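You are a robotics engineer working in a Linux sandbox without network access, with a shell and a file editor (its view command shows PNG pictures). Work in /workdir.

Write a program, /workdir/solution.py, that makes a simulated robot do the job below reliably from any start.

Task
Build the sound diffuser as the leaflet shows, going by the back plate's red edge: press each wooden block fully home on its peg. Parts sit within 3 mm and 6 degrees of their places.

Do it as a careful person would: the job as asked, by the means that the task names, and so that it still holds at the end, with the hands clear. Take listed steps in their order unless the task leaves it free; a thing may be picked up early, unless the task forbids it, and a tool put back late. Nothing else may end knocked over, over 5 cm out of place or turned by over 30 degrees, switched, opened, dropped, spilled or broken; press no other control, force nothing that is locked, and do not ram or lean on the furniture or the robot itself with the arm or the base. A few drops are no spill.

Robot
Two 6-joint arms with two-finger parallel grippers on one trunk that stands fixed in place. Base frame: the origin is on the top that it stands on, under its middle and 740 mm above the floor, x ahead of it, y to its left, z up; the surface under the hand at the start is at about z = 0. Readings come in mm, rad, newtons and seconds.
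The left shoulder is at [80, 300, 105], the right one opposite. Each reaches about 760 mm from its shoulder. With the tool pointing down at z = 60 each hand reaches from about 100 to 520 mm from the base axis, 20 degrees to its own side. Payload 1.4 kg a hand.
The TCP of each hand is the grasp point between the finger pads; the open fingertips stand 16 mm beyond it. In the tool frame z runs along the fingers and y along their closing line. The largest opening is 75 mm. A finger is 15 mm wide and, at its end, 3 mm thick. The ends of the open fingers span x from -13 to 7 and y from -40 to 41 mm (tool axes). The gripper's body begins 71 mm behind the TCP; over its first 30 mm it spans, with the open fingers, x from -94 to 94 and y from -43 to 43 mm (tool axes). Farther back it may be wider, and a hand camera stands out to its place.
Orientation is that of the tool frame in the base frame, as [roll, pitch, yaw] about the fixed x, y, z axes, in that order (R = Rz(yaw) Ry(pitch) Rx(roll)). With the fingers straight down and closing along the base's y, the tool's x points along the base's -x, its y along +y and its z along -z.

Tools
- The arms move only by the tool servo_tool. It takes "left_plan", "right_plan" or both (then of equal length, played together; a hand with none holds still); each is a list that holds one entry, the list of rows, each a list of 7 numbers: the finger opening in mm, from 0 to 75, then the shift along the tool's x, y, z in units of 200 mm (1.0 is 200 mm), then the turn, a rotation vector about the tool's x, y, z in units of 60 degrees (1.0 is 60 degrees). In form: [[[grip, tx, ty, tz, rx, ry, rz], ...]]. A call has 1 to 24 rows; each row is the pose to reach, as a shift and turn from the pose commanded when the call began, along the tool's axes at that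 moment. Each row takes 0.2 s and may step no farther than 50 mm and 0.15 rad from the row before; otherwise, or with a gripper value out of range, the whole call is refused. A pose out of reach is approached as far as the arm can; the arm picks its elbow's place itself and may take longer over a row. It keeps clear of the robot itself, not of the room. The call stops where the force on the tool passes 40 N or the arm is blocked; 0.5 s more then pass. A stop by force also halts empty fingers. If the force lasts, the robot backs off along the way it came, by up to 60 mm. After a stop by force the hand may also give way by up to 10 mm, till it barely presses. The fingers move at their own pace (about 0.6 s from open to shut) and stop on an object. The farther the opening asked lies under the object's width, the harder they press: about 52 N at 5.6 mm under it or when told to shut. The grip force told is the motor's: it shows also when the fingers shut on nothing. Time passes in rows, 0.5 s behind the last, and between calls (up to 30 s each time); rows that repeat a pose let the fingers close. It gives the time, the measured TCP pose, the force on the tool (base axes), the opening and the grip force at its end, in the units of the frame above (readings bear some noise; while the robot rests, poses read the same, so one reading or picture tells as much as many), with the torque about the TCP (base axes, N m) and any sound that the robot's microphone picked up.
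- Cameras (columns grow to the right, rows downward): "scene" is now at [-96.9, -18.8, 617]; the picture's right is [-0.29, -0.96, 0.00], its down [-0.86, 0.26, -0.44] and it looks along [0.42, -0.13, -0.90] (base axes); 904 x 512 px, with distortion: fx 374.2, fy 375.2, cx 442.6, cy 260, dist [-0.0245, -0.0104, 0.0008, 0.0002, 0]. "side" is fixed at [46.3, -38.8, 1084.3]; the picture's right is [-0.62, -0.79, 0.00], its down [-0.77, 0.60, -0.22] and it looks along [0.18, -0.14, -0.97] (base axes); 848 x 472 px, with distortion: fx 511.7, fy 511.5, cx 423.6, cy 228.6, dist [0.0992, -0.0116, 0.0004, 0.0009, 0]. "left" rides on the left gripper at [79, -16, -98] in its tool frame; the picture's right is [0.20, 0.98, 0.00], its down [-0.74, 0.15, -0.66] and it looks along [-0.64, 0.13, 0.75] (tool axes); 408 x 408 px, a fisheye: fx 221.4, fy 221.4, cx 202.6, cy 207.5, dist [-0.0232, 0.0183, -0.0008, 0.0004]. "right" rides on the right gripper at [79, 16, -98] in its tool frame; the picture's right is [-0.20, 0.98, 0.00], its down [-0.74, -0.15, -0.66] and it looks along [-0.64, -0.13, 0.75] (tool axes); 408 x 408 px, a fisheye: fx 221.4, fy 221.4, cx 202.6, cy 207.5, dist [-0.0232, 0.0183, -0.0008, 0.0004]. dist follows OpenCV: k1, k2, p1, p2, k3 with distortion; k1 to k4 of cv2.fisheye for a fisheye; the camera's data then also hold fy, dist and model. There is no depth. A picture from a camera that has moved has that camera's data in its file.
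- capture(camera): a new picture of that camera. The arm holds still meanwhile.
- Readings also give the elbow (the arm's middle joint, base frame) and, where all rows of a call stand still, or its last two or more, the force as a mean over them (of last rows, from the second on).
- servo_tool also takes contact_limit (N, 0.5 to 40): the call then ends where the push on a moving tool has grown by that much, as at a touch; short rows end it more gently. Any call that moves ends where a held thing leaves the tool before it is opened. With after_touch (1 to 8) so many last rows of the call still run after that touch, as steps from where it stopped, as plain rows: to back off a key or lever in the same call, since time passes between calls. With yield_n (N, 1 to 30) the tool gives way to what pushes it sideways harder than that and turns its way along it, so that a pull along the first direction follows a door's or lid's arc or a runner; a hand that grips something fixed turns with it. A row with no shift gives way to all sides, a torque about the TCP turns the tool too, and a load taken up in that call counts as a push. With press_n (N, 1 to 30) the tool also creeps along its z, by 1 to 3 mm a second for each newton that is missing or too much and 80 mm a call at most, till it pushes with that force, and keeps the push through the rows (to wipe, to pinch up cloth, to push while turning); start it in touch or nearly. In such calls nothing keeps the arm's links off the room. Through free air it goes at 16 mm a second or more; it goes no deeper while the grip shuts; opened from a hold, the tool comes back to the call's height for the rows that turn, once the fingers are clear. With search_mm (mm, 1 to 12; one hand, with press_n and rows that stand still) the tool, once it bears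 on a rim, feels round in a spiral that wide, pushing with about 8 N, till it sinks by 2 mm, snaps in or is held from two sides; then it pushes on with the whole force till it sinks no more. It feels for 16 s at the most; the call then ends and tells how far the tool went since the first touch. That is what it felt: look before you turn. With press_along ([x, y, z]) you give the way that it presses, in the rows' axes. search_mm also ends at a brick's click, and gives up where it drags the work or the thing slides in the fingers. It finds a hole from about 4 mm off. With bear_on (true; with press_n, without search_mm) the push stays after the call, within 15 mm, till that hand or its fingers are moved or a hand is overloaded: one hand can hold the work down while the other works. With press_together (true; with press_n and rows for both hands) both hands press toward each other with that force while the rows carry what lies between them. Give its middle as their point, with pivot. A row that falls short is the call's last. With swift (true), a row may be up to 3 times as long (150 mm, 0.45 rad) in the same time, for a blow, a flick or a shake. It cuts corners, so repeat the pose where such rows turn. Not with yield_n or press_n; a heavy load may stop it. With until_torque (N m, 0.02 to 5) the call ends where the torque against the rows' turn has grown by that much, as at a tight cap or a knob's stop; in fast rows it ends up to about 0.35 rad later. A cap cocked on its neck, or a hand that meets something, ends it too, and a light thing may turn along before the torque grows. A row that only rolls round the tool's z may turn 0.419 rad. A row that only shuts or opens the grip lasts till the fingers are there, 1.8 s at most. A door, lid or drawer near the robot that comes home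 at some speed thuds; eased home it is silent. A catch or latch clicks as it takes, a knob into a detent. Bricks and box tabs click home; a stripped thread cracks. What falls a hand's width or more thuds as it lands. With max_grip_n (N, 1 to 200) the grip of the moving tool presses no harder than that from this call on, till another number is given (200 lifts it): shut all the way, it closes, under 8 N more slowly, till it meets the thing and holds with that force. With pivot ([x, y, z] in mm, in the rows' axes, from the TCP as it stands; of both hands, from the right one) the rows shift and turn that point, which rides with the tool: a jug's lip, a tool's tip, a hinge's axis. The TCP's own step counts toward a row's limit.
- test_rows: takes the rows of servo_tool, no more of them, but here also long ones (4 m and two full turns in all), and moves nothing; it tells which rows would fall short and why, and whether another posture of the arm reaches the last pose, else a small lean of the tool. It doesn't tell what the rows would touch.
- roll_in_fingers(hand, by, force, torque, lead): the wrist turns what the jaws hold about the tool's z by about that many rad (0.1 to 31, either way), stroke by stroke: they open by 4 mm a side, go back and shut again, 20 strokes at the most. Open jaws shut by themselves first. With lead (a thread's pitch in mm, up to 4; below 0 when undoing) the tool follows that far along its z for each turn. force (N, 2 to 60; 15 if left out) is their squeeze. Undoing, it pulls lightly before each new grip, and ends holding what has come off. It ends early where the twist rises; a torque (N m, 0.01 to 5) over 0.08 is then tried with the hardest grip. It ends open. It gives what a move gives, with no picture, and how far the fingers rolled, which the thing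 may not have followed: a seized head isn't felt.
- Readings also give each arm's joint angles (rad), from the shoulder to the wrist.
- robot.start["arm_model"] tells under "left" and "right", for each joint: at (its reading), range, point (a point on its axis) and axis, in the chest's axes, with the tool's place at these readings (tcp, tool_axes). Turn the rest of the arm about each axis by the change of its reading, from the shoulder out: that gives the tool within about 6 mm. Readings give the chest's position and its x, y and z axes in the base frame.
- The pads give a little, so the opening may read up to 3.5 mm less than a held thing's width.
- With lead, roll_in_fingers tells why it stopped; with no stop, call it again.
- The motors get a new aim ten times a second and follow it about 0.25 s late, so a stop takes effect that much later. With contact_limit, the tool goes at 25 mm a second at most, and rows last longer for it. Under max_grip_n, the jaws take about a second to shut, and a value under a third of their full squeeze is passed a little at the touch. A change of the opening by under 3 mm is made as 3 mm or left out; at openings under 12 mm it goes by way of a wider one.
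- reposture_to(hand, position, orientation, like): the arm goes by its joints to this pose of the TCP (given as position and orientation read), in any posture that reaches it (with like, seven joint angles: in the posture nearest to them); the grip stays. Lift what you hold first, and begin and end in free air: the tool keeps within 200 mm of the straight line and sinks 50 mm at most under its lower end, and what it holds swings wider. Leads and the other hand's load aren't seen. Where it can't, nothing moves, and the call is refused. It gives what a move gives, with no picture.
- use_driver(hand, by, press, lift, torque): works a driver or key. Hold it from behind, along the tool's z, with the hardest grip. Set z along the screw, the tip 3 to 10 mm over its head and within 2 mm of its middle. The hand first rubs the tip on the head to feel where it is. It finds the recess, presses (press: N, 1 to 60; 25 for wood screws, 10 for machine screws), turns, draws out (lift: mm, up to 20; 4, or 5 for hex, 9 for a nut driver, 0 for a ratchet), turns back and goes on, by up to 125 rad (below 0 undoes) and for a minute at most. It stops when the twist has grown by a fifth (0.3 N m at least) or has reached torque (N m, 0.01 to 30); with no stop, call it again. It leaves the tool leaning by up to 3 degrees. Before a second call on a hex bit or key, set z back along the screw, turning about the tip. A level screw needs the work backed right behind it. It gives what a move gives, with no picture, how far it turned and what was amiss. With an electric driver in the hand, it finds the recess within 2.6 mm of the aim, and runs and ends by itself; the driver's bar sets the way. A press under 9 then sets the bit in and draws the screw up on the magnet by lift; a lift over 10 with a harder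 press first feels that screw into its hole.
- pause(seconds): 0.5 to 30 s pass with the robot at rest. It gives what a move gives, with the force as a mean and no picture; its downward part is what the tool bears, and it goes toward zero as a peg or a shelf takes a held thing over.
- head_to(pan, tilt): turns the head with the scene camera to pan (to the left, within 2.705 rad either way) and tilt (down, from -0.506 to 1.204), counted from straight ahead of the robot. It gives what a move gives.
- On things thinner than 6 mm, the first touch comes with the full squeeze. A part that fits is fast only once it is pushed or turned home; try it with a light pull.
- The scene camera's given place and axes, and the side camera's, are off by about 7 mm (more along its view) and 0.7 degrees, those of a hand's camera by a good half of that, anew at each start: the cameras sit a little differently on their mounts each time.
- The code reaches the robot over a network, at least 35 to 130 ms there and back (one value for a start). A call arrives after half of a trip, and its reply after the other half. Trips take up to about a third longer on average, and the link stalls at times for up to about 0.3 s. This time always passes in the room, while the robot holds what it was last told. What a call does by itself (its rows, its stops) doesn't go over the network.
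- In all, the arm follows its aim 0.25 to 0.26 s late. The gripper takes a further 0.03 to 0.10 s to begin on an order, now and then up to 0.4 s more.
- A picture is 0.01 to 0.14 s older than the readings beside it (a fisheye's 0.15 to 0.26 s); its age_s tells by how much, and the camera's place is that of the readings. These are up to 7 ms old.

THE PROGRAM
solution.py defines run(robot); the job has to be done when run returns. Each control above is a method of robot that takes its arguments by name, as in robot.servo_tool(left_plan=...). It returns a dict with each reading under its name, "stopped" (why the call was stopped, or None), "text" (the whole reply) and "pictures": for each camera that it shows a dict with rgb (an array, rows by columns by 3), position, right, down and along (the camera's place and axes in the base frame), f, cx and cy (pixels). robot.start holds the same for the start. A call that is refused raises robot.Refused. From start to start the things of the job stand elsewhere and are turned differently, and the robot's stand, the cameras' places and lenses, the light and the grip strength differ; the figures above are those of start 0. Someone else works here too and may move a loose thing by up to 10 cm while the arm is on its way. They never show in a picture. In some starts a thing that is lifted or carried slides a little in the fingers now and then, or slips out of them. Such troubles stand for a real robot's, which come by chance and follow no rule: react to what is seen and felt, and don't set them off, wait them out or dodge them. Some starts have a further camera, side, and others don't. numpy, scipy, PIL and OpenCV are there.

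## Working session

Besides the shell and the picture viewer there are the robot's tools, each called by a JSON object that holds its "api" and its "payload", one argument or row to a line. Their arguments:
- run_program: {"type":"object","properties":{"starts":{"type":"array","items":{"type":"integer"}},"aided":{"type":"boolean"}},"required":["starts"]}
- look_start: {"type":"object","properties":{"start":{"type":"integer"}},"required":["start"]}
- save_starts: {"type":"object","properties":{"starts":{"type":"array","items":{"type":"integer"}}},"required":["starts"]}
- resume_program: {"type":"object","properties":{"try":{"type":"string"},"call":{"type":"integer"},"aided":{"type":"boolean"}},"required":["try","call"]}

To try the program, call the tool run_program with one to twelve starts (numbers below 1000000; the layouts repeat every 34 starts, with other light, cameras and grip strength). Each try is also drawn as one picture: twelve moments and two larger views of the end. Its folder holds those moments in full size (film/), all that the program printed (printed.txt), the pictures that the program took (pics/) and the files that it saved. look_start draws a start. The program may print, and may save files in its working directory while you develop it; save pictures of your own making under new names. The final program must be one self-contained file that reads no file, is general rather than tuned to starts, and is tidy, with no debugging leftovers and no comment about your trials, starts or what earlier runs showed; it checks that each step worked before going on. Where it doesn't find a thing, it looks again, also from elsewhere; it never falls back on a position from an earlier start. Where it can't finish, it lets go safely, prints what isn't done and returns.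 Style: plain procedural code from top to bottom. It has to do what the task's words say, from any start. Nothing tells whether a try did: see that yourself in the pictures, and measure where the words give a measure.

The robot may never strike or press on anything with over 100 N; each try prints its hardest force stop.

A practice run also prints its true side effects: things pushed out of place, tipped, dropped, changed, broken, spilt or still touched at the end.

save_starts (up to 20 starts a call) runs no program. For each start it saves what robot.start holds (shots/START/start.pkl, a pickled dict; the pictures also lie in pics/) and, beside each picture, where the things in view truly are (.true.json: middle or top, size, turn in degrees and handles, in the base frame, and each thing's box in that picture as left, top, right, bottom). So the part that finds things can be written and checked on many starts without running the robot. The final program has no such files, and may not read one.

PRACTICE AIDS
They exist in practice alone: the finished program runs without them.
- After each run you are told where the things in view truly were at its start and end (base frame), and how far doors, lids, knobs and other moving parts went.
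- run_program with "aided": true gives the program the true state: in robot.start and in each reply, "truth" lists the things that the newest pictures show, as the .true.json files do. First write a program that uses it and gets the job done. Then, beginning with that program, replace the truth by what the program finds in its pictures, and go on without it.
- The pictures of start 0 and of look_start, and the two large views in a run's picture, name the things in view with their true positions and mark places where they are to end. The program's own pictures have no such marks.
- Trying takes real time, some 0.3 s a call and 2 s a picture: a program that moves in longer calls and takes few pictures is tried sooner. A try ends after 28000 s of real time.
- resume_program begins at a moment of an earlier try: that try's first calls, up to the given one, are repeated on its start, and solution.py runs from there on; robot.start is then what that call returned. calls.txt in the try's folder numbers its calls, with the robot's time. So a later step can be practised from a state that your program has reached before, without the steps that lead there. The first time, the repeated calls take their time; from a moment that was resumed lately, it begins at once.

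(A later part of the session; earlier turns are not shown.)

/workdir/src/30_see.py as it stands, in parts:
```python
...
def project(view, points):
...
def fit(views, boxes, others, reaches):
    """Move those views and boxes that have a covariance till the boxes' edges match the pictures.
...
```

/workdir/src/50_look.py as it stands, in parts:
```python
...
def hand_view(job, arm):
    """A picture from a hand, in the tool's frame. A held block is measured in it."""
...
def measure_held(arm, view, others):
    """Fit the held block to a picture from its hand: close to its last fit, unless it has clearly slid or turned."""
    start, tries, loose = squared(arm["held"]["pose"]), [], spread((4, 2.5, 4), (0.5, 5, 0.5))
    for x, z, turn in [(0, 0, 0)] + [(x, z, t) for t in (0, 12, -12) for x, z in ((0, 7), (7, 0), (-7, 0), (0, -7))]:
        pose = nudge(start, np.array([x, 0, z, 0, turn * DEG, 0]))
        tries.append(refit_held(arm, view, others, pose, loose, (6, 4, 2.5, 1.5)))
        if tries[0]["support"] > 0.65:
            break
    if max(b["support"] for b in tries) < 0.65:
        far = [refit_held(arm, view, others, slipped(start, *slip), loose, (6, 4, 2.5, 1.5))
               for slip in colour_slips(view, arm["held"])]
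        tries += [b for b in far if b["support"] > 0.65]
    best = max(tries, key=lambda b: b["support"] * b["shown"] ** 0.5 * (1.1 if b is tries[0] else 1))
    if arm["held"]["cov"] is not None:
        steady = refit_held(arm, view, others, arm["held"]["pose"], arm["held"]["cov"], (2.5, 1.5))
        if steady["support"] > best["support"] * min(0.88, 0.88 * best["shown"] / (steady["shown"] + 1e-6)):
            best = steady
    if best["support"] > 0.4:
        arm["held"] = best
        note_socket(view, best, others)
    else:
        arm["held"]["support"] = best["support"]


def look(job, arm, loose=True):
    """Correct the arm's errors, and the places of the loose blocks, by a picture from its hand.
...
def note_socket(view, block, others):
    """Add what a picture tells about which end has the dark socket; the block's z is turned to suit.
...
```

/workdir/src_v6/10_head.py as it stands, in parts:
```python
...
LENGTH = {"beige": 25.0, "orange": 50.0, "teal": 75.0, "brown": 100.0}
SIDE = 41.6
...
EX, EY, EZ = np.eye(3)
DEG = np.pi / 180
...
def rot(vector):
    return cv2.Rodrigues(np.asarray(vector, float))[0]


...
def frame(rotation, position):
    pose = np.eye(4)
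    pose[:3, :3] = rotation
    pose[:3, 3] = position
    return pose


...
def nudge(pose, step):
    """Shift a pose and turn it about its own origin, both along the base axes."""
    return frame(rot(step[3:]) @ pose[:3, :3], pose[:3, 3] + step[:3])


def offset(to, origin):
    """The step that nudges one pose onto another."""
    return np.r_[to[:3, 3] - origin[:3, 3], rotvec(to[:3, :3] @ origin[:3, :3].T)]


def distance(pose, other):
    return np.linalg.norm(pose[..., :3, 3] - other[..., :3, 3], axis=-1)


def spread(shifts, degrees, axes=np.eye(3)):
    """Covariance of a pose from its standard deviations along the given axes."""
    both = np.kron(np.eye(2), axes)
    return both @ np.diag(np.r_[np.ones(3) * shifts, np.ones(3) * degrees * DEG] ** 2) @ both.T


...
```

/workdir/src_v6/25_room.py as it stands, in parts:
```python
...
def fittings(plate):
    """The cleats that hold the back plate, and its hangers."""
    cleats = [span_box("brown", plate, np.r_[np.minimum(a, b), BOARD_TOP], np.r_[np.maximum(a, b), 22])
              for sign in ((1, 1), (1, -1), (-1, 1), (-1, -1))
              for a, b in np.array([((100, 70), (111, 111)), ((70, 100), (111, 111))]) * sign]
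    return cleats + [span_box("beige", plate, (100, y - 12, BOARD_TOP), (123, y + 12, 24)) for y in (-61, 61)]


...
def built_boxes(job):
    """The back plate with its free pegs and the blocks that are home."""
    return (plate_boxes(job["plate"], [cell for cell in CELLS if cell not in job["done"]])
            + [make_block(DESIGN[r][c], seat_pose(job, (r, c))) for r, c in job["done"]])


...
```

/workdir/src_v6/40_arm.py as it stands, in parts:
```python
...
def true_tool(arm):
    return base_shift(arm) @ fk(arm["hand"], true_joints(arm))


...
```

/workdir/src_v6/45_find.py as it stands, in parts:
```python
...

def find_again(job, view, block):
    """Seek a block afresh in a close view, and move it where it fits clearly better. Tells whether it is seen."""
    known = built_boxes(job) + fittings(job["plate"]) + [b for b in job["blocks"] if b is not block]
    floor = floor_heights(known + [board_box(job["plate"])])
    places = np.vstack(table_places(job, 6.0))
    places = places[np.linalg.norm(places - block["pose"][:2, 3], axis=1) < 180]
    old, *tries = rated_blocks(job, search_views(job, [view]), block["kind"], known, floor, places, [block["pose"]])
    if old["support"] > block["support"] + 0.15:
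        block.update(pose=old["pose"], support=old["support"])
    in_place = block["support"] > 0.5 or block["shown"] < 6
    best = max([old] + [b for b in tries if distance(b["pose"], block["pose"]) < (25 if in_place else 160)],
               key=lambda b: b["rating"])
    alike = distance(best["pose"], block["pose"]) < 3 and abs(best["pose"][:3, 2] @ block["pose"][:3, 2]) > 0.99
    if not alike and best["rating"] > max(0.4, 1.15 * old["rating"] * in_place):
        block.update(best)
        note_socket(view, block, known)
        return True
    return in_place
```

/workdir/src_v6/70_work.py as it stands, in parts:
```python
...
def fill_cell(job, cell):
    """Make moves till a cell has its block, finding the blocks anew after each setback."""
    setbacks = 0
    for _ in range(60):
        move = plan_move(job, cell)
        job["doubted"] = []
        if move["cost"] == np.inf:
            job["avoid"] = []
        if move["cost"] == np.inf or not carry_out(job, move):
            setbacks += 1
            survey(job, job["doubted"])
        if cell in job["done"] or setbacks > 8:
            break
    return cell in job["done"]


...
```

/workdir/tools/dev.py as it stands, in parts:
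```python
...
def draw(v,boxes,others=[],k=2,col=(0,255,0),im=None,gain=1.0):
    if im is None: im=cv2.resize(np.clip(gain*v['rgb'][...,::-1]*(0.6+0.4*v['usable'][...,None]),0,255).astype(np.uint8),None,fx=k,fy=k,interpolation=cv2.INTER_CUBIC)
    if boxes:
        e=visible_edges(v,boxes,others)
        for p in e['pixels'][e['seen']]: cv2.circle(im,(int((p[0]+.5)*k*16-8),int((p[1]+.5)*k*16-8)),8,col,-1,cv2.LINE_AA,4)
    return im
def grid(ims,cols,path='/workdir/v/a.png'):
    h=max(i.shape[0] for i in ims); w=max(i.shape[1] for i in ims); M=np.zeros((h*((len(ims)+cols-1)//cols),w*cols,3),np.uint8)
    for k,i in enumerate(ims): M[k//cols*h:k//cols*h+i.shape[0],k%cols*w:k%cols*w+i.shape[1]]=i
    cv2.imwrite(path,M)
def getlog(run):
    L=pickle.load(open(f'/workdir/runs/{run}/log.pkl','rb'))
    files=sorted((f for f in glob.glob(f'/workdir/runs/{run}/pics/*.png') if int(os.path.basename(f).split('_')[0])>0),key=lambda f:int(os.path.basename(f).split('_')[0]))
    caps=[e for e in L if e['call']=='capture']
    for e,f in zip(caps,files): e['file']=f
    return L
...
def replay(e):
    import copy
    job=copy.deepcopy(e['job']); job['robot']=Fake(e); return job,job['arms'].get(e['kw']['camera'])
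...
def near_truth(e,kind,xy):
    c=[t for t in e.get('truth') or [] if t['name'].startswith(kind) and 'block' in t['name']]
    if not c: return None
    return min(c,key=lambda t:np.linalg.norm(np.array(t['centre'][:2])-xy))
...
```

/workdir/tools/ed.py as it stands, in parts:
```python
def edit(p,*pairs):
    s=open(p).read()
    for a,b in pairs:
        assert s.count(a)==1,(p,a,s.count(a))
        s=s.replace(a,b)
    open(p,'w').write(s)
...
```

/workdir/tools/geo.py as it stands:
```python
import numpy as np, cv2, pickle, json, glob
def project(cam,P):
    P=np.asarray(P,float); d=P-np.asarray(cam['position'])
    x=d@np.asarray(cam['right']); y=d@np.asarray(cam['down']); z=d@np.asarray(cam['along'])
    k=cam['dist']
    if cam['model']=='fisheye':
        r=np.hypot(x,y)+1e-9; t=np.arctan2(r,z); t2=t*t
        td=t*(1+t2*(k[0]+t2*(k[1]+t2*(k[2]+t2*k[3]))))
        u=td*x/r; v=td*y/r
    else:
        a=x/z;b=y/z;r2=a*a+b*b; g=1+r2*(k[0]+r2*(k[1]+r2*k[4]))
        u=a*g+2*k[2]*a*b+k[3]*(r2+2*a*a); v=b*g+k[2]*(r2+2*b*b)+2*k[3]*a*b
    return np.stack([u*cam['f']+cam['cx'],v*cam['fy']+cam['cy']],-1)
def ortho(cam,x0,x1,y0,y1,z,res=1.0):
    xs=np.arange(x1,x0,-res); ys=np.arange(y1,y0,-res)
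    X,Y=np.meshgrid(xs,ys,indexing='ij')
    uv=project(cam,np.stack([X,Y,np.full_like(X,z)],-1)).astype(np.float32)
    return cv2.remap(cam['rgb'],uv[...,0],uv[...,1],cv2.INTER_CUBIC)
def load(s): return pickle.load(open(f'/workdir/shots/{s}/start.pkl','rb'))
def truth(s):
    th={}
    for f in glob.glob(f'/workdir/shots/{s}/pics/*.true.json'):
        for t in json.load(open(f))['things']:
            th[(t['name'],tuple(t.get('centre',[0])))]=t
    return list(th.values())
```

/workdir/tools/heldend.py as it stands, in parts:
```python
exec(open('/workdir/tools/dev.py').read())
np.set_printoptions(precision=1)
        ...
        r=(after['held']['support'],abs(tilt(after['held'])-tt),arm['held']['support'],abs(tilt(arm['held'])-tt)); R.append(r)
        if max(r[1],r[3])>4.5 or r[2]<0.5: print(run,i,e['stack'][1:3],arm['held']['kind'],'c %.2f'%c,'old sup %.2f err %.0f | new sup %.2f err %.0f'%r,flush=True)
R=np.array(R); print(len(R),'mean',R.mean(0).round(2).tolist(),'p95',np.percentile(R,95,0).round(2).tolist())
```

View /workdir/v/a.png

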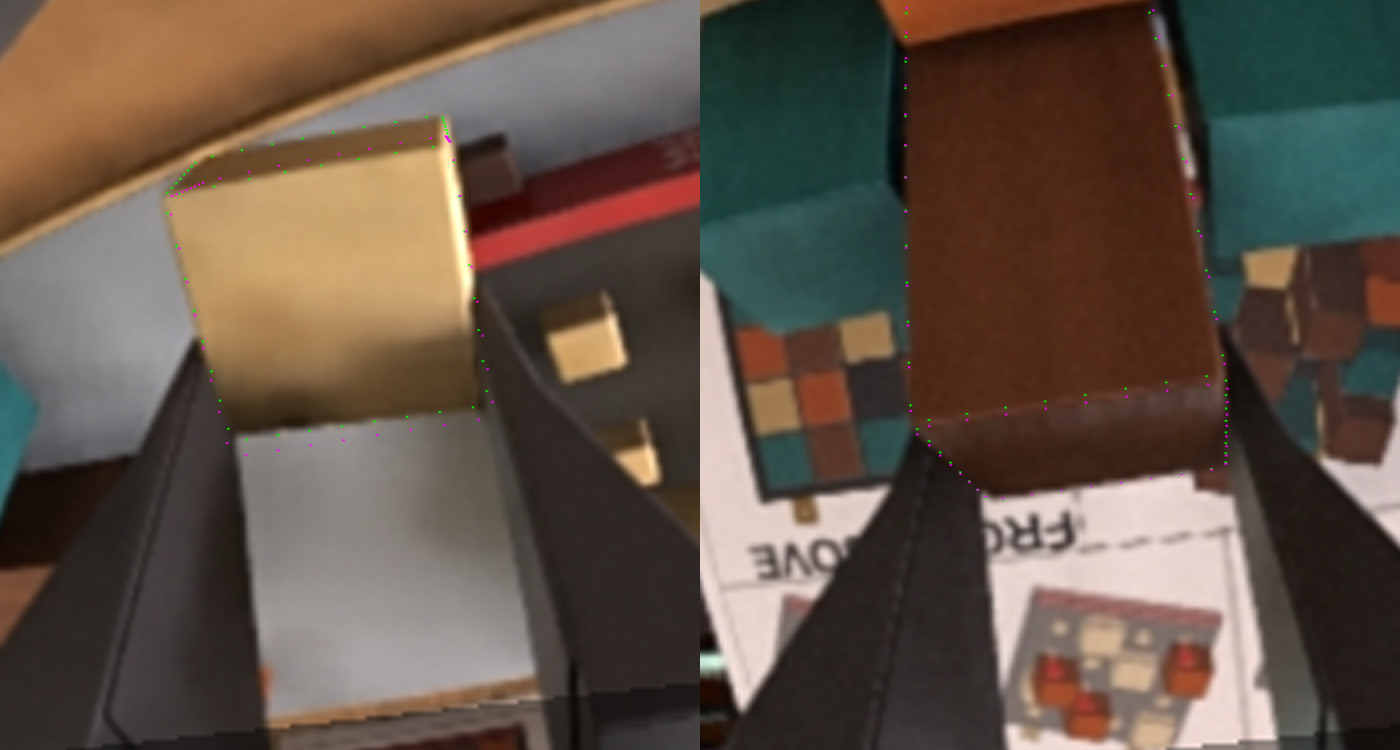

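```bash
cd /workdir && cat > /tmp/e.py <<'E'
exec(open('/workdir/tools/ed.py').read())
edit('/workdir/src/50_look.py',
('''        if steady["support"] > best["support"] * min(0.88, 0.88 * best["shown"] / (steady["shown"] + 1e-6)):
''','''        if (steady["support"] > best["support"] - 0.1
                or steady["support"] * steady["shown"] > 0.88 * best["support"] * best["shown"]):
'''),
('''        if tries[0]["support"] > 0.65:
''','''        if tries[0]["support"] > 0.75:
'''))
E
python3 /tmp/e.py; cat > tools/heldweak.py <<'E'
exec(open('/workdir/tools/dev.py').read())
runs=[r for r in sorted(os.listdir('/workdir/runs')) if r.startswith(('018','019','020','021','022','023')) or r=='015_start3'][int(sys.argv[1])::2]
R=[]
for run in runs:
    L=getlog(run)
    for i,e in enumerate(L[:-1]):
        if e['call']!='capture' or e['kw']['camera']=='scene' or not e.get('job') or not L[i+1].get('job'): continue
        h=e['kw']['camera']; a=e['job']['arms'][h]; after=L[i+1]['job']['arms'][h]
        if a['held'] is None or after['held'] is None: continue
        moved=np.linalg.norm(offset(a['held']['pose'],after['held']['pose'])*(1,0,1,50,50,50))
        if after['held'].get('support',1)>0.76 and moved<(7 if a['held']['cov'] is None else 2): continue
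        job,arm=replay(e); hand_view(job,arm); T=true_tool(after)
        ts=[t for t in e['truth'] if t['name'].startswith(arm['held']['kind']) and 'block' in t['name']]
        if not ts: continue
        t=min(ts,key=lambda t:np.linalg.norm(np.array(t['centre'])-T[:3,3]))
        tilt=lambda b:np.degrees(np.arccos(abs((T@b['pose'])[2,2])))
        tt=min(t['tilt'],180-t['tilt'])
        r=(after['held']['support'],abs(tilt(after['held'])-tt),arm['held']['support'],abs(tilt(arm['held'])-tt)); R.append(r)
        if abs(r[1]-r[3])>2 or r[3]>6: print(run,i,e['stack'][1:3],arm['held']['kind'],'old sup %.2f err %.0f | new sup %.2f err %.0f'%r,flush=True)
R=np.array(R); print(len(R),'mean',R.mean(0).round(2).tolist(),'p95',np.percentile(R,95,0).round(2).tolist())
E
(OMP_NUM_THREADS=1 timeout 570 python3 tools/heldweak.py 0 > /tmp/o1 2>&1 &  OMP_NUM_THREADS=1 timeout 570 python3 tools/heldweak.py 1 > /tmp/o2 2>&1; wait); cat /tmp/o1 /tmp/o2
```

```text
019_start27 370 ['pick_up', 'carry_out'] teal old sup 0.90 err 8 | new sup 0.80 err 0
020_start41 61 ['look', 'line_up'] beige old sup 0.94 err 2 | new sup 0.82 err 0
020_start43 368 ['pick_up', 'carry_out'] teal old sup 0.48 err 0 | new sup 0.84 err 9
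020_start43 370 ['let_go', 'carry_out'] teal old sup 0.47 err 15 | new sup 0.92 err 2
020_start43 374 ['look', 'put_down'] teal old sup 0.59 err 45 | new sup 0.96 err 4
020_start43 376 ['look', 'put_down'] teal old sup 0.58 err 69 | new sup 0.58 err 69
020_start43 381 ['let_go', 'carry_out'] teal old sup 0.50 err 28 | new sup 0.94 err 0
020_start43 385 ['look', 'put_down'] teal old sup 0.60 err 7 | new sup 0.94 err 0
020_start43 575 ['pick_up', 'carry_out'] brown old sup 0.54 err 11 | new sup 0.97 err 10
021_start53 443 ['pick_up', 'carry_out'] teal old sup 0.71 err 3 | new sup 0.81 err 0
021_start53 447 ['look', 'put_down'] teal old sup 0.87 err 0 | new sup 0.73 err 2
595 mean [0.74, 0.8, 0.74, 0.64] p95 [0.9, 1.49, 0.9, 1.38]
018_start10 356 ['look', 'line_up'] teal old sup 0.70 err 2 | new sup 0.59 err 0
018_start16 321 ['pick_up', 'carry_out'] teal old sup 0.78 err 10 | new sup 0.78 err 10
018_start16 327 ['look', 'put_down'] teal old sup 0.92 err 1 | new sup 0.78 err 8
018_start18 496 ['look', 'line_up'] brown old sup 0.67 err 3 | new sup 0.91 err 1
019_start22 106 ['pick_up', 'carry_out'] beige old sup 0.74 err 5 | new sup 0.93 err 0
022_start56 82 ['pick_up', 'carry_out'] teal old sup 0.47 err 15 | new sup 0.85 err 0
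023_start69 572 ['look', 'put_down'] brown old sup 0.66 err 4 | new sup 0.86 err 6
023_start71 517 ['look', 'put_down'] brown old sup 0.78 err 23 | new sup 0.57 err 0
023_start71 567 ['look', 'put_down'] brown old sup 0.77 err 22 | new sup 0.54 err 1
672 mean [0.73, 0.72, 0.74, 0.62] p95 [0.89, 1.87, 0.9, 1.78]
```

```bash
cd /workdir && cat > /tmp/a.py <<'E'
exec(open('/workdir/tools/dev.py').read())
L=getlog('023_start71'); ims=[]
for i in (702,723,743,769,790,808):
    job,arm=replay(L[i]); t=near_truth(L[i],'brown',np.array((430,-305)))
    b=min(job['blocks'],key=lambda b:np.linalg.norm(b['pose'][:2,3]-(445,-307)))
    old=dict(b); v=look(job,arm)
    print(i,t['centre'],t['yaw'],t['tilt'],'est',old['pose'][:3,3].round(),old['pose'][:3,2].round(2),'sup %.2f shown %.0f'%(b['support'],b['shown']),'plate',job['plate'][:2,3].round(1))
    im=draw(v,[old],k=3,col=(0,255,0),gain=1.2); c=(project(v,old['pose'][:3,3])*3).astype(int)
    ims.append(im[max(c[1]-280,0):c[1]+280,max(c[0]-280,0):c[0]+280])
grid(ims,3)
E
OMP_NUM_THREADS=1 python3 /tmp/a.py
```

```text
702 [430.0, -305.0, 40.0] -20.0 90 est [ 446. -307.   38.] [-0.29 -0.95 -0.08] sup 0.39 shown 64 plate [ 310. -160.]
723 [430.0, -305.0, 40.0] -20.0 90 est [ 455. -307.   35.] [-0.36 -0.93 -0.  ] sup 0.14 shown 67 plate [ 310. -160.]
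743 [430.0, -305.0, 40.0] -20.0 90 est [ 450. -311.   37.] [ 0.43  0.88 -0.19] sup 0.17 shown 82 plate [ 310. -160.]
769 [430.0, -305.0, 40.0] -20.0 90 est [ 443. -307.   40.] [-0.44 -0.89  0.14] sup 0.28 shown 83 plate [ 310. -160.]
790 [430.0, -305.0, 40.0] -20.0 90 est [ 445. -301.   40.] [ 0.5   0.86 -0.14] sup 0.43 shown 70 plate [ 310. -160.]
808 [430.0, -305.0, 40.0] -20.0 90 est [ 444. -306.   42.] [ 0.31  0.95 -0.02] sup 0.92 shown 82 plate [ 310. -160.]
```

View /workdir/v/a.png

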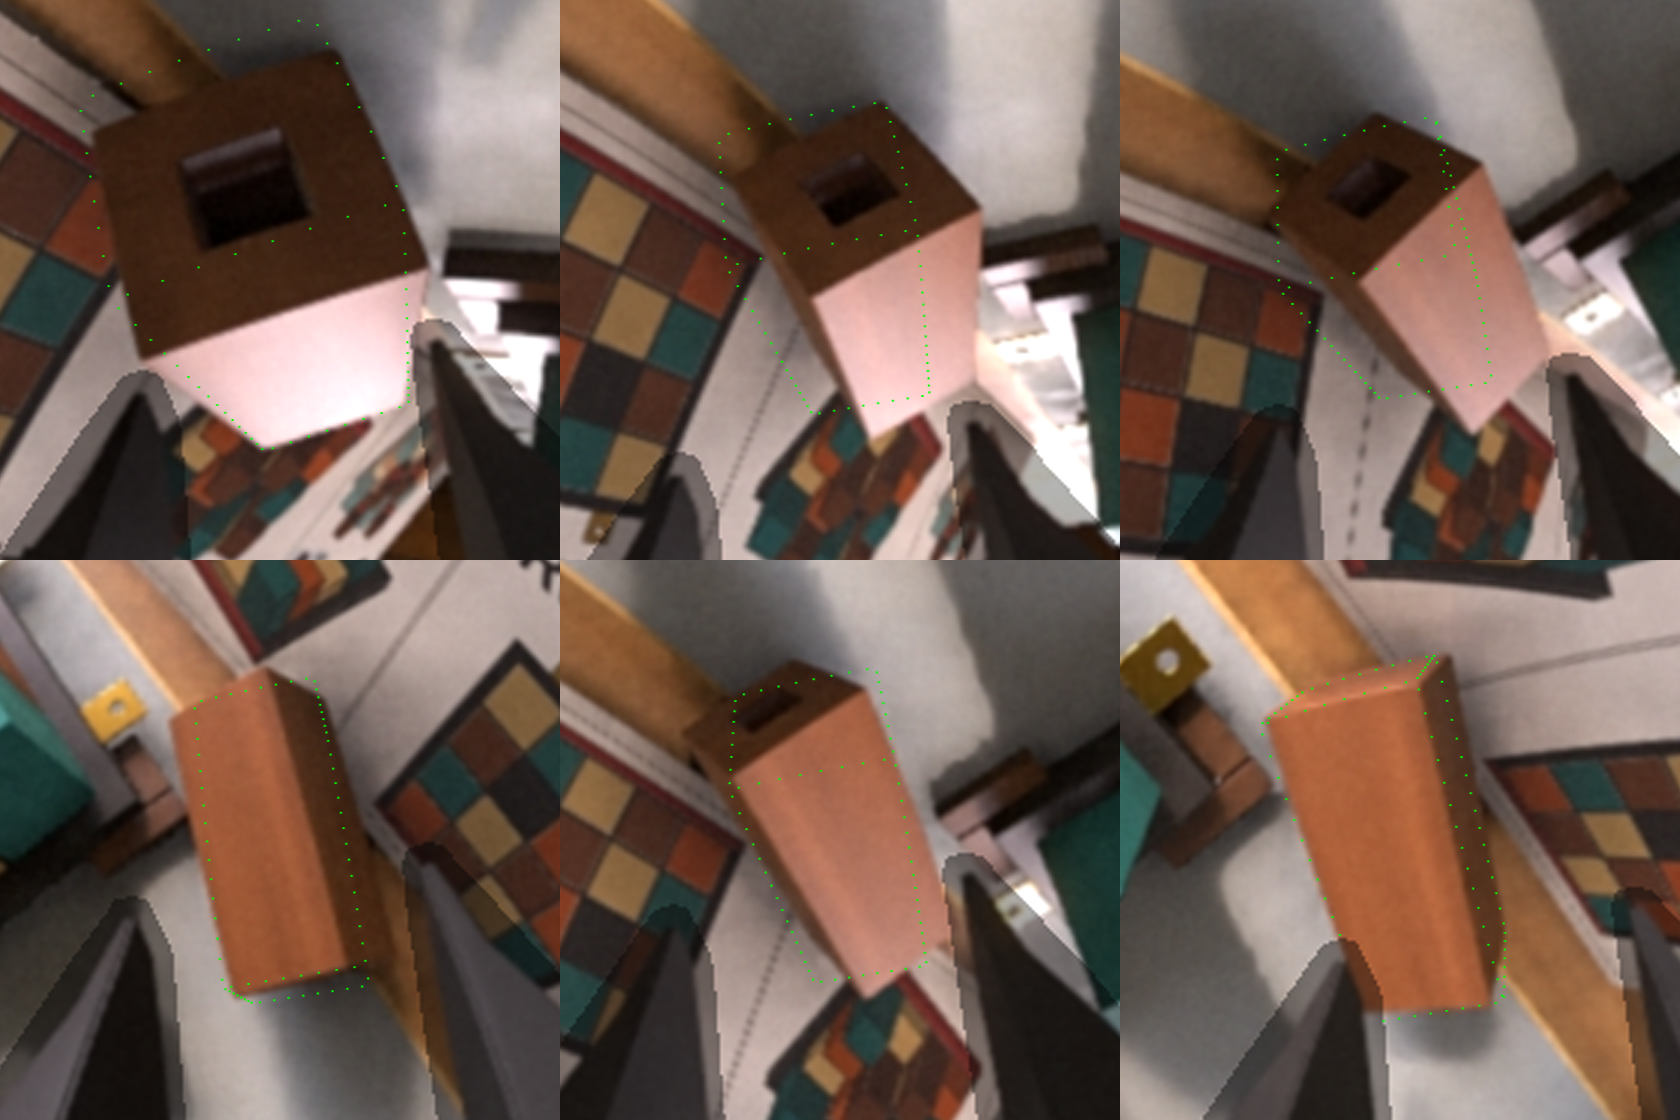

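```bash
cd /workdir && cat > /tmp/a.py <<'E'
exec(open('/workdir/tools/dev.py').read())
def leaning_block(job, view, block, known):
    tries = []
    for step in job["random"].standard_normal((N, 6)):
        pose = nudge(block["pose"], np.r_[6 * step[:3], 5 * DEG * step[3:]]) @ frame(rot(job["random"].uniform(-0.8, 0.8) * EZ), (0, 0, 0))
        tries.append(dict(block, pose=pose))
        for reaches in REACH:
            tries[-1]["cov"] = spread(5, 8)
            fit([dict(view, cov=None)], tries[-1:], known, reaches)
    return sorted(tries, key=lambda b: -b["support"])
L=getlog('023_start71')
ref=min(L[809]['job']['blocks'],key=lambda b:np.linalg.norm(b['pose'][:2,3]-(445,-307)))['pose']; print(ref.round(2))
N=40
for REACH in (((12,8),(5,3),(2,1.5)),((20,12),(8,5),(3,1.5))):
  for i in (702,723,743,769,790,576):
    job,arm=replay(L[i]); b=min(job['blocks'],key=lambda b:np.linalg.norm(b['pose'][:2,3]-(430,-310)))
    v=look(job,arm); t=time.time()
    T=leaning_block(job,v,b,built_boxes(job)+fittings(job['plate'])+[x for x in job['blocks'] if x is not b])
    print(i,'%.1fs'%(time.time()-t),[(round(float(x['support']),2),int(x['shown']),round(float(distance(x['pose'],ref)),1)) for x in T[:5]])
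E
OMP_NUM_THREADS=1 python3 /tmp/a.py
```

```text
[[   0.44   -0.83    0.34  444.43]
 [  -0.15    0.31    0.94 -305.72]
 [  -0.88   -0.47    0.02   41.45]
 [   0.      0.      0.      1.  ]]
702 0.3s [(0.72, 59, 0.9), (0.55, 54, 5.0), (0.45, 60, 7.6), (0.45, 61, 2.3), (0.43, 76, 8.5)]
723 0.4s [(0.81, 75, 0.8), (0.81, 75, 0.9), (0.81, 75, 0.9), (0.63, 66, 4.6), (0.63, 66, 4.7)]
743 0.4s [(0.88, 85, 0.8), (0.88, 85, 0.8), (0.88, 85, 0.8), (0.88, 85, 0.8), (0.88, 86, 0.8)]
769 0.3s [(0.85, 75, 1.1), (0.85, 75, 1.2), (0.85, 75, 1.1), (0.85, 75, 1.2), (0.85, 75, 1.2)]
790 0.3s [(0.95, 79, 0.4), (0.95, 79, 0.4), (0.94, 79, 0.5), (0.94, 79, 0.5), (0.94, 79, 0.5)]
576 0.3s [(0.31, 72, 53.1), (0.29, 71, 38.6), (0.25, 68, 34.6), (0.24, 69, 35.3), (0.23, 69, 43.6)]
702 0.4s [(0.51, 56, 4.2), (0.51, 60, 5.8), (0.5, 60, 5.8), (0.47, 69, 1.6), (0.46, 61, 2.4)]
723 0.4s [(0.82, 75, 0.9), (0.82, 75, 1.0), (0.82, 75, 0.9), (0.82, 75, 0.9), (0.82, 75, 1.0)]
743 0.4s [(0.88, 85, 0.8), (0.88, 86, 0.8), (0.88, 85, 0.8), (0.88, 85, 0.7), (0.88, 85, 0.8)]
769 0.3s [(0.85, 73, 1.1), (0.85, 75, 1.2), (0.85, 75, 1.2), (0.85, 75, 1.2), (0.85, 75, 1.2)]
790 0.3s [(0.95, 79, 0.5), (0.95, 79, 0.5), (0.95, 79, 0.4), (0.95, 79, 0.5), (0.95, 79, 0.5)]
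576 0.4s [(0.35, 72, 54.3), (0.3, 71, 41.6), (0.29, 71, 38.8), (0.24, 68, 36.9), (0.24, 78, 34.4)]
```

```bash
cd /workdir && cat > /tmp/e.py <<'E'
exec(open('/workdir/tools/ed.py').read())
edit('/workdir/src/45_find.py',
('''def find_again(job, view, block):
''','''def find_leaning(job, view, block, known):
    """Seek a block close to its place by its edges alone, as it may lean on something. Tells whether it is seen."""
    tries = []
    for step in job["random"].standard_normal((80, 6)):
        roll = frame(rot(job["random"].uniform(-45, 45) * DEG * EZ), (0, 0, 0))
        tries.append(dict(block, pose=nudge(block["pose"], np.r_[6 * step[:3], 5 * DEG * step[3:]]) @ roll))
        for reaches in ((12, 8), (5, 3), (2, 1.5)):
            tries[-1]["cov"] = spread(5, 8)
            fit([dict(view, cov=None)], tries[-1:], known, reaches)
    best = max(tries, key=lambda b: b["support"] * (b["shown"] > 30))
    if best["support"] < 0.68 or best["shown"] <= 30:
        return False
    block.update(best, cov=spread(2, 3))
    note_socket(view, block, known)
    return True


def find_again(job, view, block):
'''),
('''        return True
    return in_place
''','''        return True
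    return in_place or find_leaning(job, view, block, known)
'''))
edit('/workdir/src/70_work.py',('for _ in range(60):','for _ in range(90):'),('setbacks > 8:','setbacks > 12:'))
E
python3 /tmp/e.py; cat > /tmp/a.py <<'E'
exec(open('/workdir/tools/dev.py').read())
import re
_f=find_leaning
def find_leaning(job,view,block,known):
    p=block['pose']; r=_f(job,view,block,known)
    t=near_truth(E,block['kind'],block['pose'][:2,3])
    print(run,i,block['kind'],r,p[:3,3].round(),'->',block['pose'][:3,3].round(),'up %.2f'%np.abs(block['pose'][2,:3]).max(),'sup %.2f shown %.0f'%(block['support'],block['shown']),t and (t['centre'],t['tilt']),flush=True); return r
for run in sorted(os.listdir('/workdir/runs')):
    if not run.startswith(('017','018','019','020','021','022','023')): continue
    ev=[(int(m[1]),m[2],np.array(m[3].split(),float)) for m in re.finditer(r'\[(\d+) [^\]]*\]  again (\w+) False \[([^\]]*)\]',open(f'/workdir/runs/{run}/trace.txt').read())]
    if not ev: continue
    L=getlog(run)
    for i,kind,p in ev:
        E=L[i]; job,arm=replay(E); v=look(job,arm)
        if v is None: continue
        b=min((b for b in job['blocks'] if b['kind']==kind),key=lambda b:np.linalg.norm(b['pose'][:3,3]-p))
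        find_again(job,v,b)
E
OMP_NUM_THREADS=1 python3 /tmp/a.py
```

```text
018_start19 53 teal True [429.  43.  40.] -> [435.  47.  32.] up 1.00 sup 0.98 shown 47 ([419.0, 63.0, 33.0], 90)
019_start27 196 orange False [154. 157.  29.] -> [154. 157.  29.] up 0.93 sup 0.12 shown 54 ([138.0, 149.0, 31.0], 62)
019_start28 163 brown True [188. 165.  62.] -> [193. 168.  63.] up 1.00 sup 0.84 shown 51 ([195.0, 169.0, 62.0], 0)
019_start32 27 beige False [ 454. -365.   20.] -> [ 454. -365.   20.] up 1.00 sup 0.27 shown 46 ([442.0, -347.0, 21.0], 24)
020_start35 389 brown False [204. 193.  33.] -> [204. 193.  33.] up 1.00 sup 0.27 shown 11 ([197.0, 180.0, 33.0], 90)
020_start41 261 teal False [152.  -7.  29.] -> [152.  -7.  29.] up 0.96 sup 0.01 shown 59 ([70.0, 48.0, 21.0], 90)
020_start45 74 teal True [ 139. -313.   21.] -> [ 141. -308.   26.] up 0.95 sup 0.76 shown 34 ([150.0, -320.0, 31.0], 84)
021_start51 123 orange False [ 393. -453.   37.] -> [ 393. -453.   37.] up 1.00 sup 0.00 shown 43 ([337.0, -496.0, 37.0], 0)
023_start61 187 orange False [146. 160.  35.] -> [146. 160.  35.] up 0.89 sup 0.10 shown 45 ([136.0, 147.0, 30.0], 65)
023_start62 53 beige False [ 282. -355.   25.] -> [ 282. -355.   25.] up 1.00 sup 0.00 shown 32 ([340.0, -311.0, 25.0], 0)
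023_start71 28 beige True [ 167. -272.   26.] -> [ 165. -274.   23.] up 0.97 sup 0.79 shown 34 ([150.0, -272.0, 21.0], 24)
023_start71 576 brown False [ 406. -318.   62.] -> [ 406. -318.   62.] up 1.00 sup 0.08 shown 72 ([430.0, -305.0, 40.0], 90)
023_start71 607 brown False [ 462. -316.   28.] -> [ 462. -316.   28.] up 0.97 sup 0.28 shown 43 ([430.0, -305.0, 40.0], 90)
023_start71 609 brown False [ 462. -316.   28.] -> [ 462. -316.   28.] up 0.97 sup 0.04 shown 37 ([430.0, -305.0, 40.0], 90)
023_start71 618 brown False [ 462. -316.   28.] -> [ 462. -316.   28.] up 0.97 sup 0.32 shown 68 ([430.0, -305.0, 40.0], 90)
023_start71 702 brown True [ 446. -307.   38.] -> [ 445. -305.   41.] up 0.89 sup 0.72 shown 59 ([430.0, -305.0, 40.0], 90)
023_start71 723 brown True [ 455. -307.   35.] -> [ 445. -305.   41.] up 0.88 sup 0.82 shown 76 ([430.0, -305.0, 40.0], 90)
023_start71 743 brown True [ 450. -311.   37.] -> [ 445. -305.   41.] up 0.88 sup 0.89 shown 86 ([430.0, -305.0, 40.0], 90)
023_start71 790 brown True [ 443. -301.   42.] -> [ 444. -305.   41.] up 0.88 sup 0.95 shown 79 ([430.0, -305.0, 40.0], 90)
```

```bash
cd /workdir && cat > /tmp/e.py <<'E'
exec(open('/workdir/tools/ed.py').read())
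edit('/workdir/src/45_find.py',
('''    tries = []
    for step in job["random"].standard_normal((80, 6)):
        roll = frame(rot(job["random"].uniform(-45, 45) * DEG * EZ), (0, 0, 0))
        tries.append(dict(block, pose=nudge(block["pose"], np.r_[6 * step[:3], 5 * DEG * step[3:]]) @ roll))
''','''    tries, like_a_cube = [], abs(LENGTH[block["kind"]] - SIDE) < 10
    for i, step in enumerate(job["random"].standard_normal((120, 6))):
        roll = rot(job["random"].uniform(-45, 45) * DEG * EZ) @ np.roll(np.eye(3), i * like_a_cube, 0)
        pose = nudge(block["pose"], np.r_[6 * step[:3], 5 * DEG * step[3:]]) @ frame(roll, (0, 0, 0))
        tries.append(dict(block, pose=pose, socket=block["socket"] * (not like_a_cube)))
'''))
E
python3 /tmp/e.py; sed -i "s/'up %.2f'%np.abs(block\['pose'\]\[2,:3\]).max()/'tilt %.0f'%np.degrees(np.arccos(abs(block['pose'][2,2])))/" /tmp/a.py; OMP_NUM_THREADS=1 python3 /tmp/a.py | grep -E "orange|True"; grep -E "PLAN|again" runs/023_start61/trace.txt | awk -F'[[ ]' '$2>=178 && $2<=240' | cut -c1-180
```

```text
018_start19 53 teal True [429.  43.  40.] -> [435.  47.  32.] tilt 90 sup 0.98 shown 48 ([419.0, 63.0, 33.0], 90)
019_start27 196 orange True [154. 157.  29.] -> [143. 148.  32.] tilt 62 sup 0.92 shown 43 ([138.0, 149.0, 31.0], 62)
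019_start28 163 brown True [188. 165.  62.] -> [193. 167.  64.] tilt 0 sup 0.85 shown 49 ([195.0, 169.0, 62.0], 0)
020_start45 74 teal True [ 139. -313.   21.] -> [ 138. -308.   16.] tilt 69 sup 0.72 shown 35 ([150.0, -320.0, 31.0], 84)
021_start51 123 orange False [ 393. -453.   37.] -> [ 393. -453.   37.] tilt 0 sup 0.00 shown 43 ([337.0, -496.0, 37.0], 0)
023_start61 187 orange True [146. 160.  35.] -> [133. 151.  30.] tilt 65 sup 0.70 shown 50 ([136.0, 147.0, 30.0], 65)
023_start71 28 beige True [ 167. -272.   26.] -> [ 175. -268.   35.] tilt 76 sup 0.79 shown 37 ([150.0, -272.0, 21.0], 24)
023_start71 702 brown True [ 446. -307.   38.] -> [ 445. -305.   41.] tilt 90 sup 0.72 shown 59 ([430.0, -305.0, 40.0], 90)
023_start71 723 brown True [ 455. -307.   35.] -> [ 445. -305.   41.] tilt 90 sup 0.82 shown 76 ([430.0, -305.0, 40.0], 90)
023_start71 743 brown True [ 450. -311.   37.] -> [ 445. -305.   41.] tilt 90 sup 0.89 shown 86 ([430.0, -305.0, 40.0], 90)
023_start71 790 brown True [ 443. -301.   42.] -> [ 444. -305.   41.] tilt 90 sup 0.95 shown 79 ([430.0, -305.0, 40.0], 90)
[178 t237 r407] PLAN (3, 0) orange [148. 158.  31.] z [-0.5  0.9 -0. ] sock 0.0 left cost 2.8  lean 20 -> (array([387., 224.,  33.]), array([0., 1., 0.])) lean 0
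[180 t242 r411] PLAN (3, 0) orange [147. 166.  30.] z [ 0.4 -0.9  0.1] sock 1.1 right cost 2.7  lean 32 -> (array([ 387., -416.,   33.]), array([-0.5,  0.9,  0. ])) lean 30
[185 t245 r415]  again orange True [147. 164.  30.] [ 0.4 -0.9  0.1] -> [146. 160.  35.] [ 0.4 -0.9  0.1] rating 0.71 sup 0.70
[187 t248 r421]  again orange False [146. 160.  35.] [ 0.4 -0.9  0.1] -> [146. 160.  35.] [ 0.4 -0.9  0.1] rating 0.71 sup 0.10
[200 t280 r459] PLAN (3, 0) orange [127. 146.  20.] z [-0.9 -0.4 -0. ] sock 0.3 right cost 2.4  lean 41 -> (array([ 387., -416.,   37.]), array([0., 0., 1.])) lean 50
[204 t293 r470] PLAN (3, 0) orange [127. 146.  21.] z [-0.9 -0.4 -0. ] sock 1.5 right cost 2.4  lean 40 -> (array([ 387., -416.,   37.]), array([0., 0., 1.])) lean 50
[226 t326 r509] PLAN (3, 0) orange [ 389. -416.   37.] z [0. 0. 1.] sock 7.5 right cost 0.3  lean 20 -> (3, 0) lean 20
```

```bash
cd /workdir && cat > /tmp/e.py <<'E'
exec(open('/workdir/tools/ed.py').read())
edit('/workdir/src/45_find.py',
('''    best = max(tries, key=lambda b: b["support"] * (b["shown"] > 30))
    if best["support"] < 0.68 or best["shown"] <= 30:
        return False
    block.update(best, cov=spread(2, 3))
''','''    tries = [b for b in tries if b["support"] > 0.68 and b["shown"] > 42]
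    if not tries:
        return False
    block.update(max(tries, key=lambda b: b["support"]), cov=spread(2, 3), inspected=0)
'''))
E
python3 /tmp/e.py; OMP_NUM_THREADS=1 python3 /tmp/a.py | grep -E "True"; awk 'length>120{print FILENAME":"FNR": "length}' src/*.py; cp -r src src_v7; tools/build.sh spy trace
```

```text
018_start19 53 teal True [429.  43.  40.] -> [435.  47.  32.] tilt 90 sup 0.98 shown 48 ([419.0, 63.0, 33.0], 90)
019_start27 196 orange True [154. 157.  29.] -> [143. 148.  32.] tilt 62 sup 0.92 shown 43 ([138.0, 149.0, 31.0], 62)
019_start28 163 brown True [188. 165.  62.] -> [193. 167.  64.] tilt 0 sup 0.85 shown 49 ([195.0, 169.0, 62.0], 0)
023_start61 187 orange True [146. 160.  35.] -> [133. 151.  30.] tilt 65 sup 0.70 shown 50 ([136.0, 147.0, 30.0], 65)
023_start71 702 brown True [ 446. -307.   38.] -> [ 445. -305.   41.] tilt 90 sup 0.72 shown 59 ([430.0, -305.0, 40.0], 90)
023_start71 723 brown True [ 455. -307.   35.] -> [ 445. -305.   41.] tilt 90 sup 0.82 shown 76 ([430.0, -305.0, 40.0], 90)
023_start71 743 brown True [ 450. -311.   37.] -> [ 445. -305.   41.] tilt 90 sup 0.89 shown 86 ([430.0, -305.0, 40.0], 90)
023_start71 790 brown True [ 443. -301.   42.] -> [ 444. -305.   41.] tilt 90 sup 0.95 shown 79 ([430.0, -305.0, 40.0], 90)
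2096 solution.py
```

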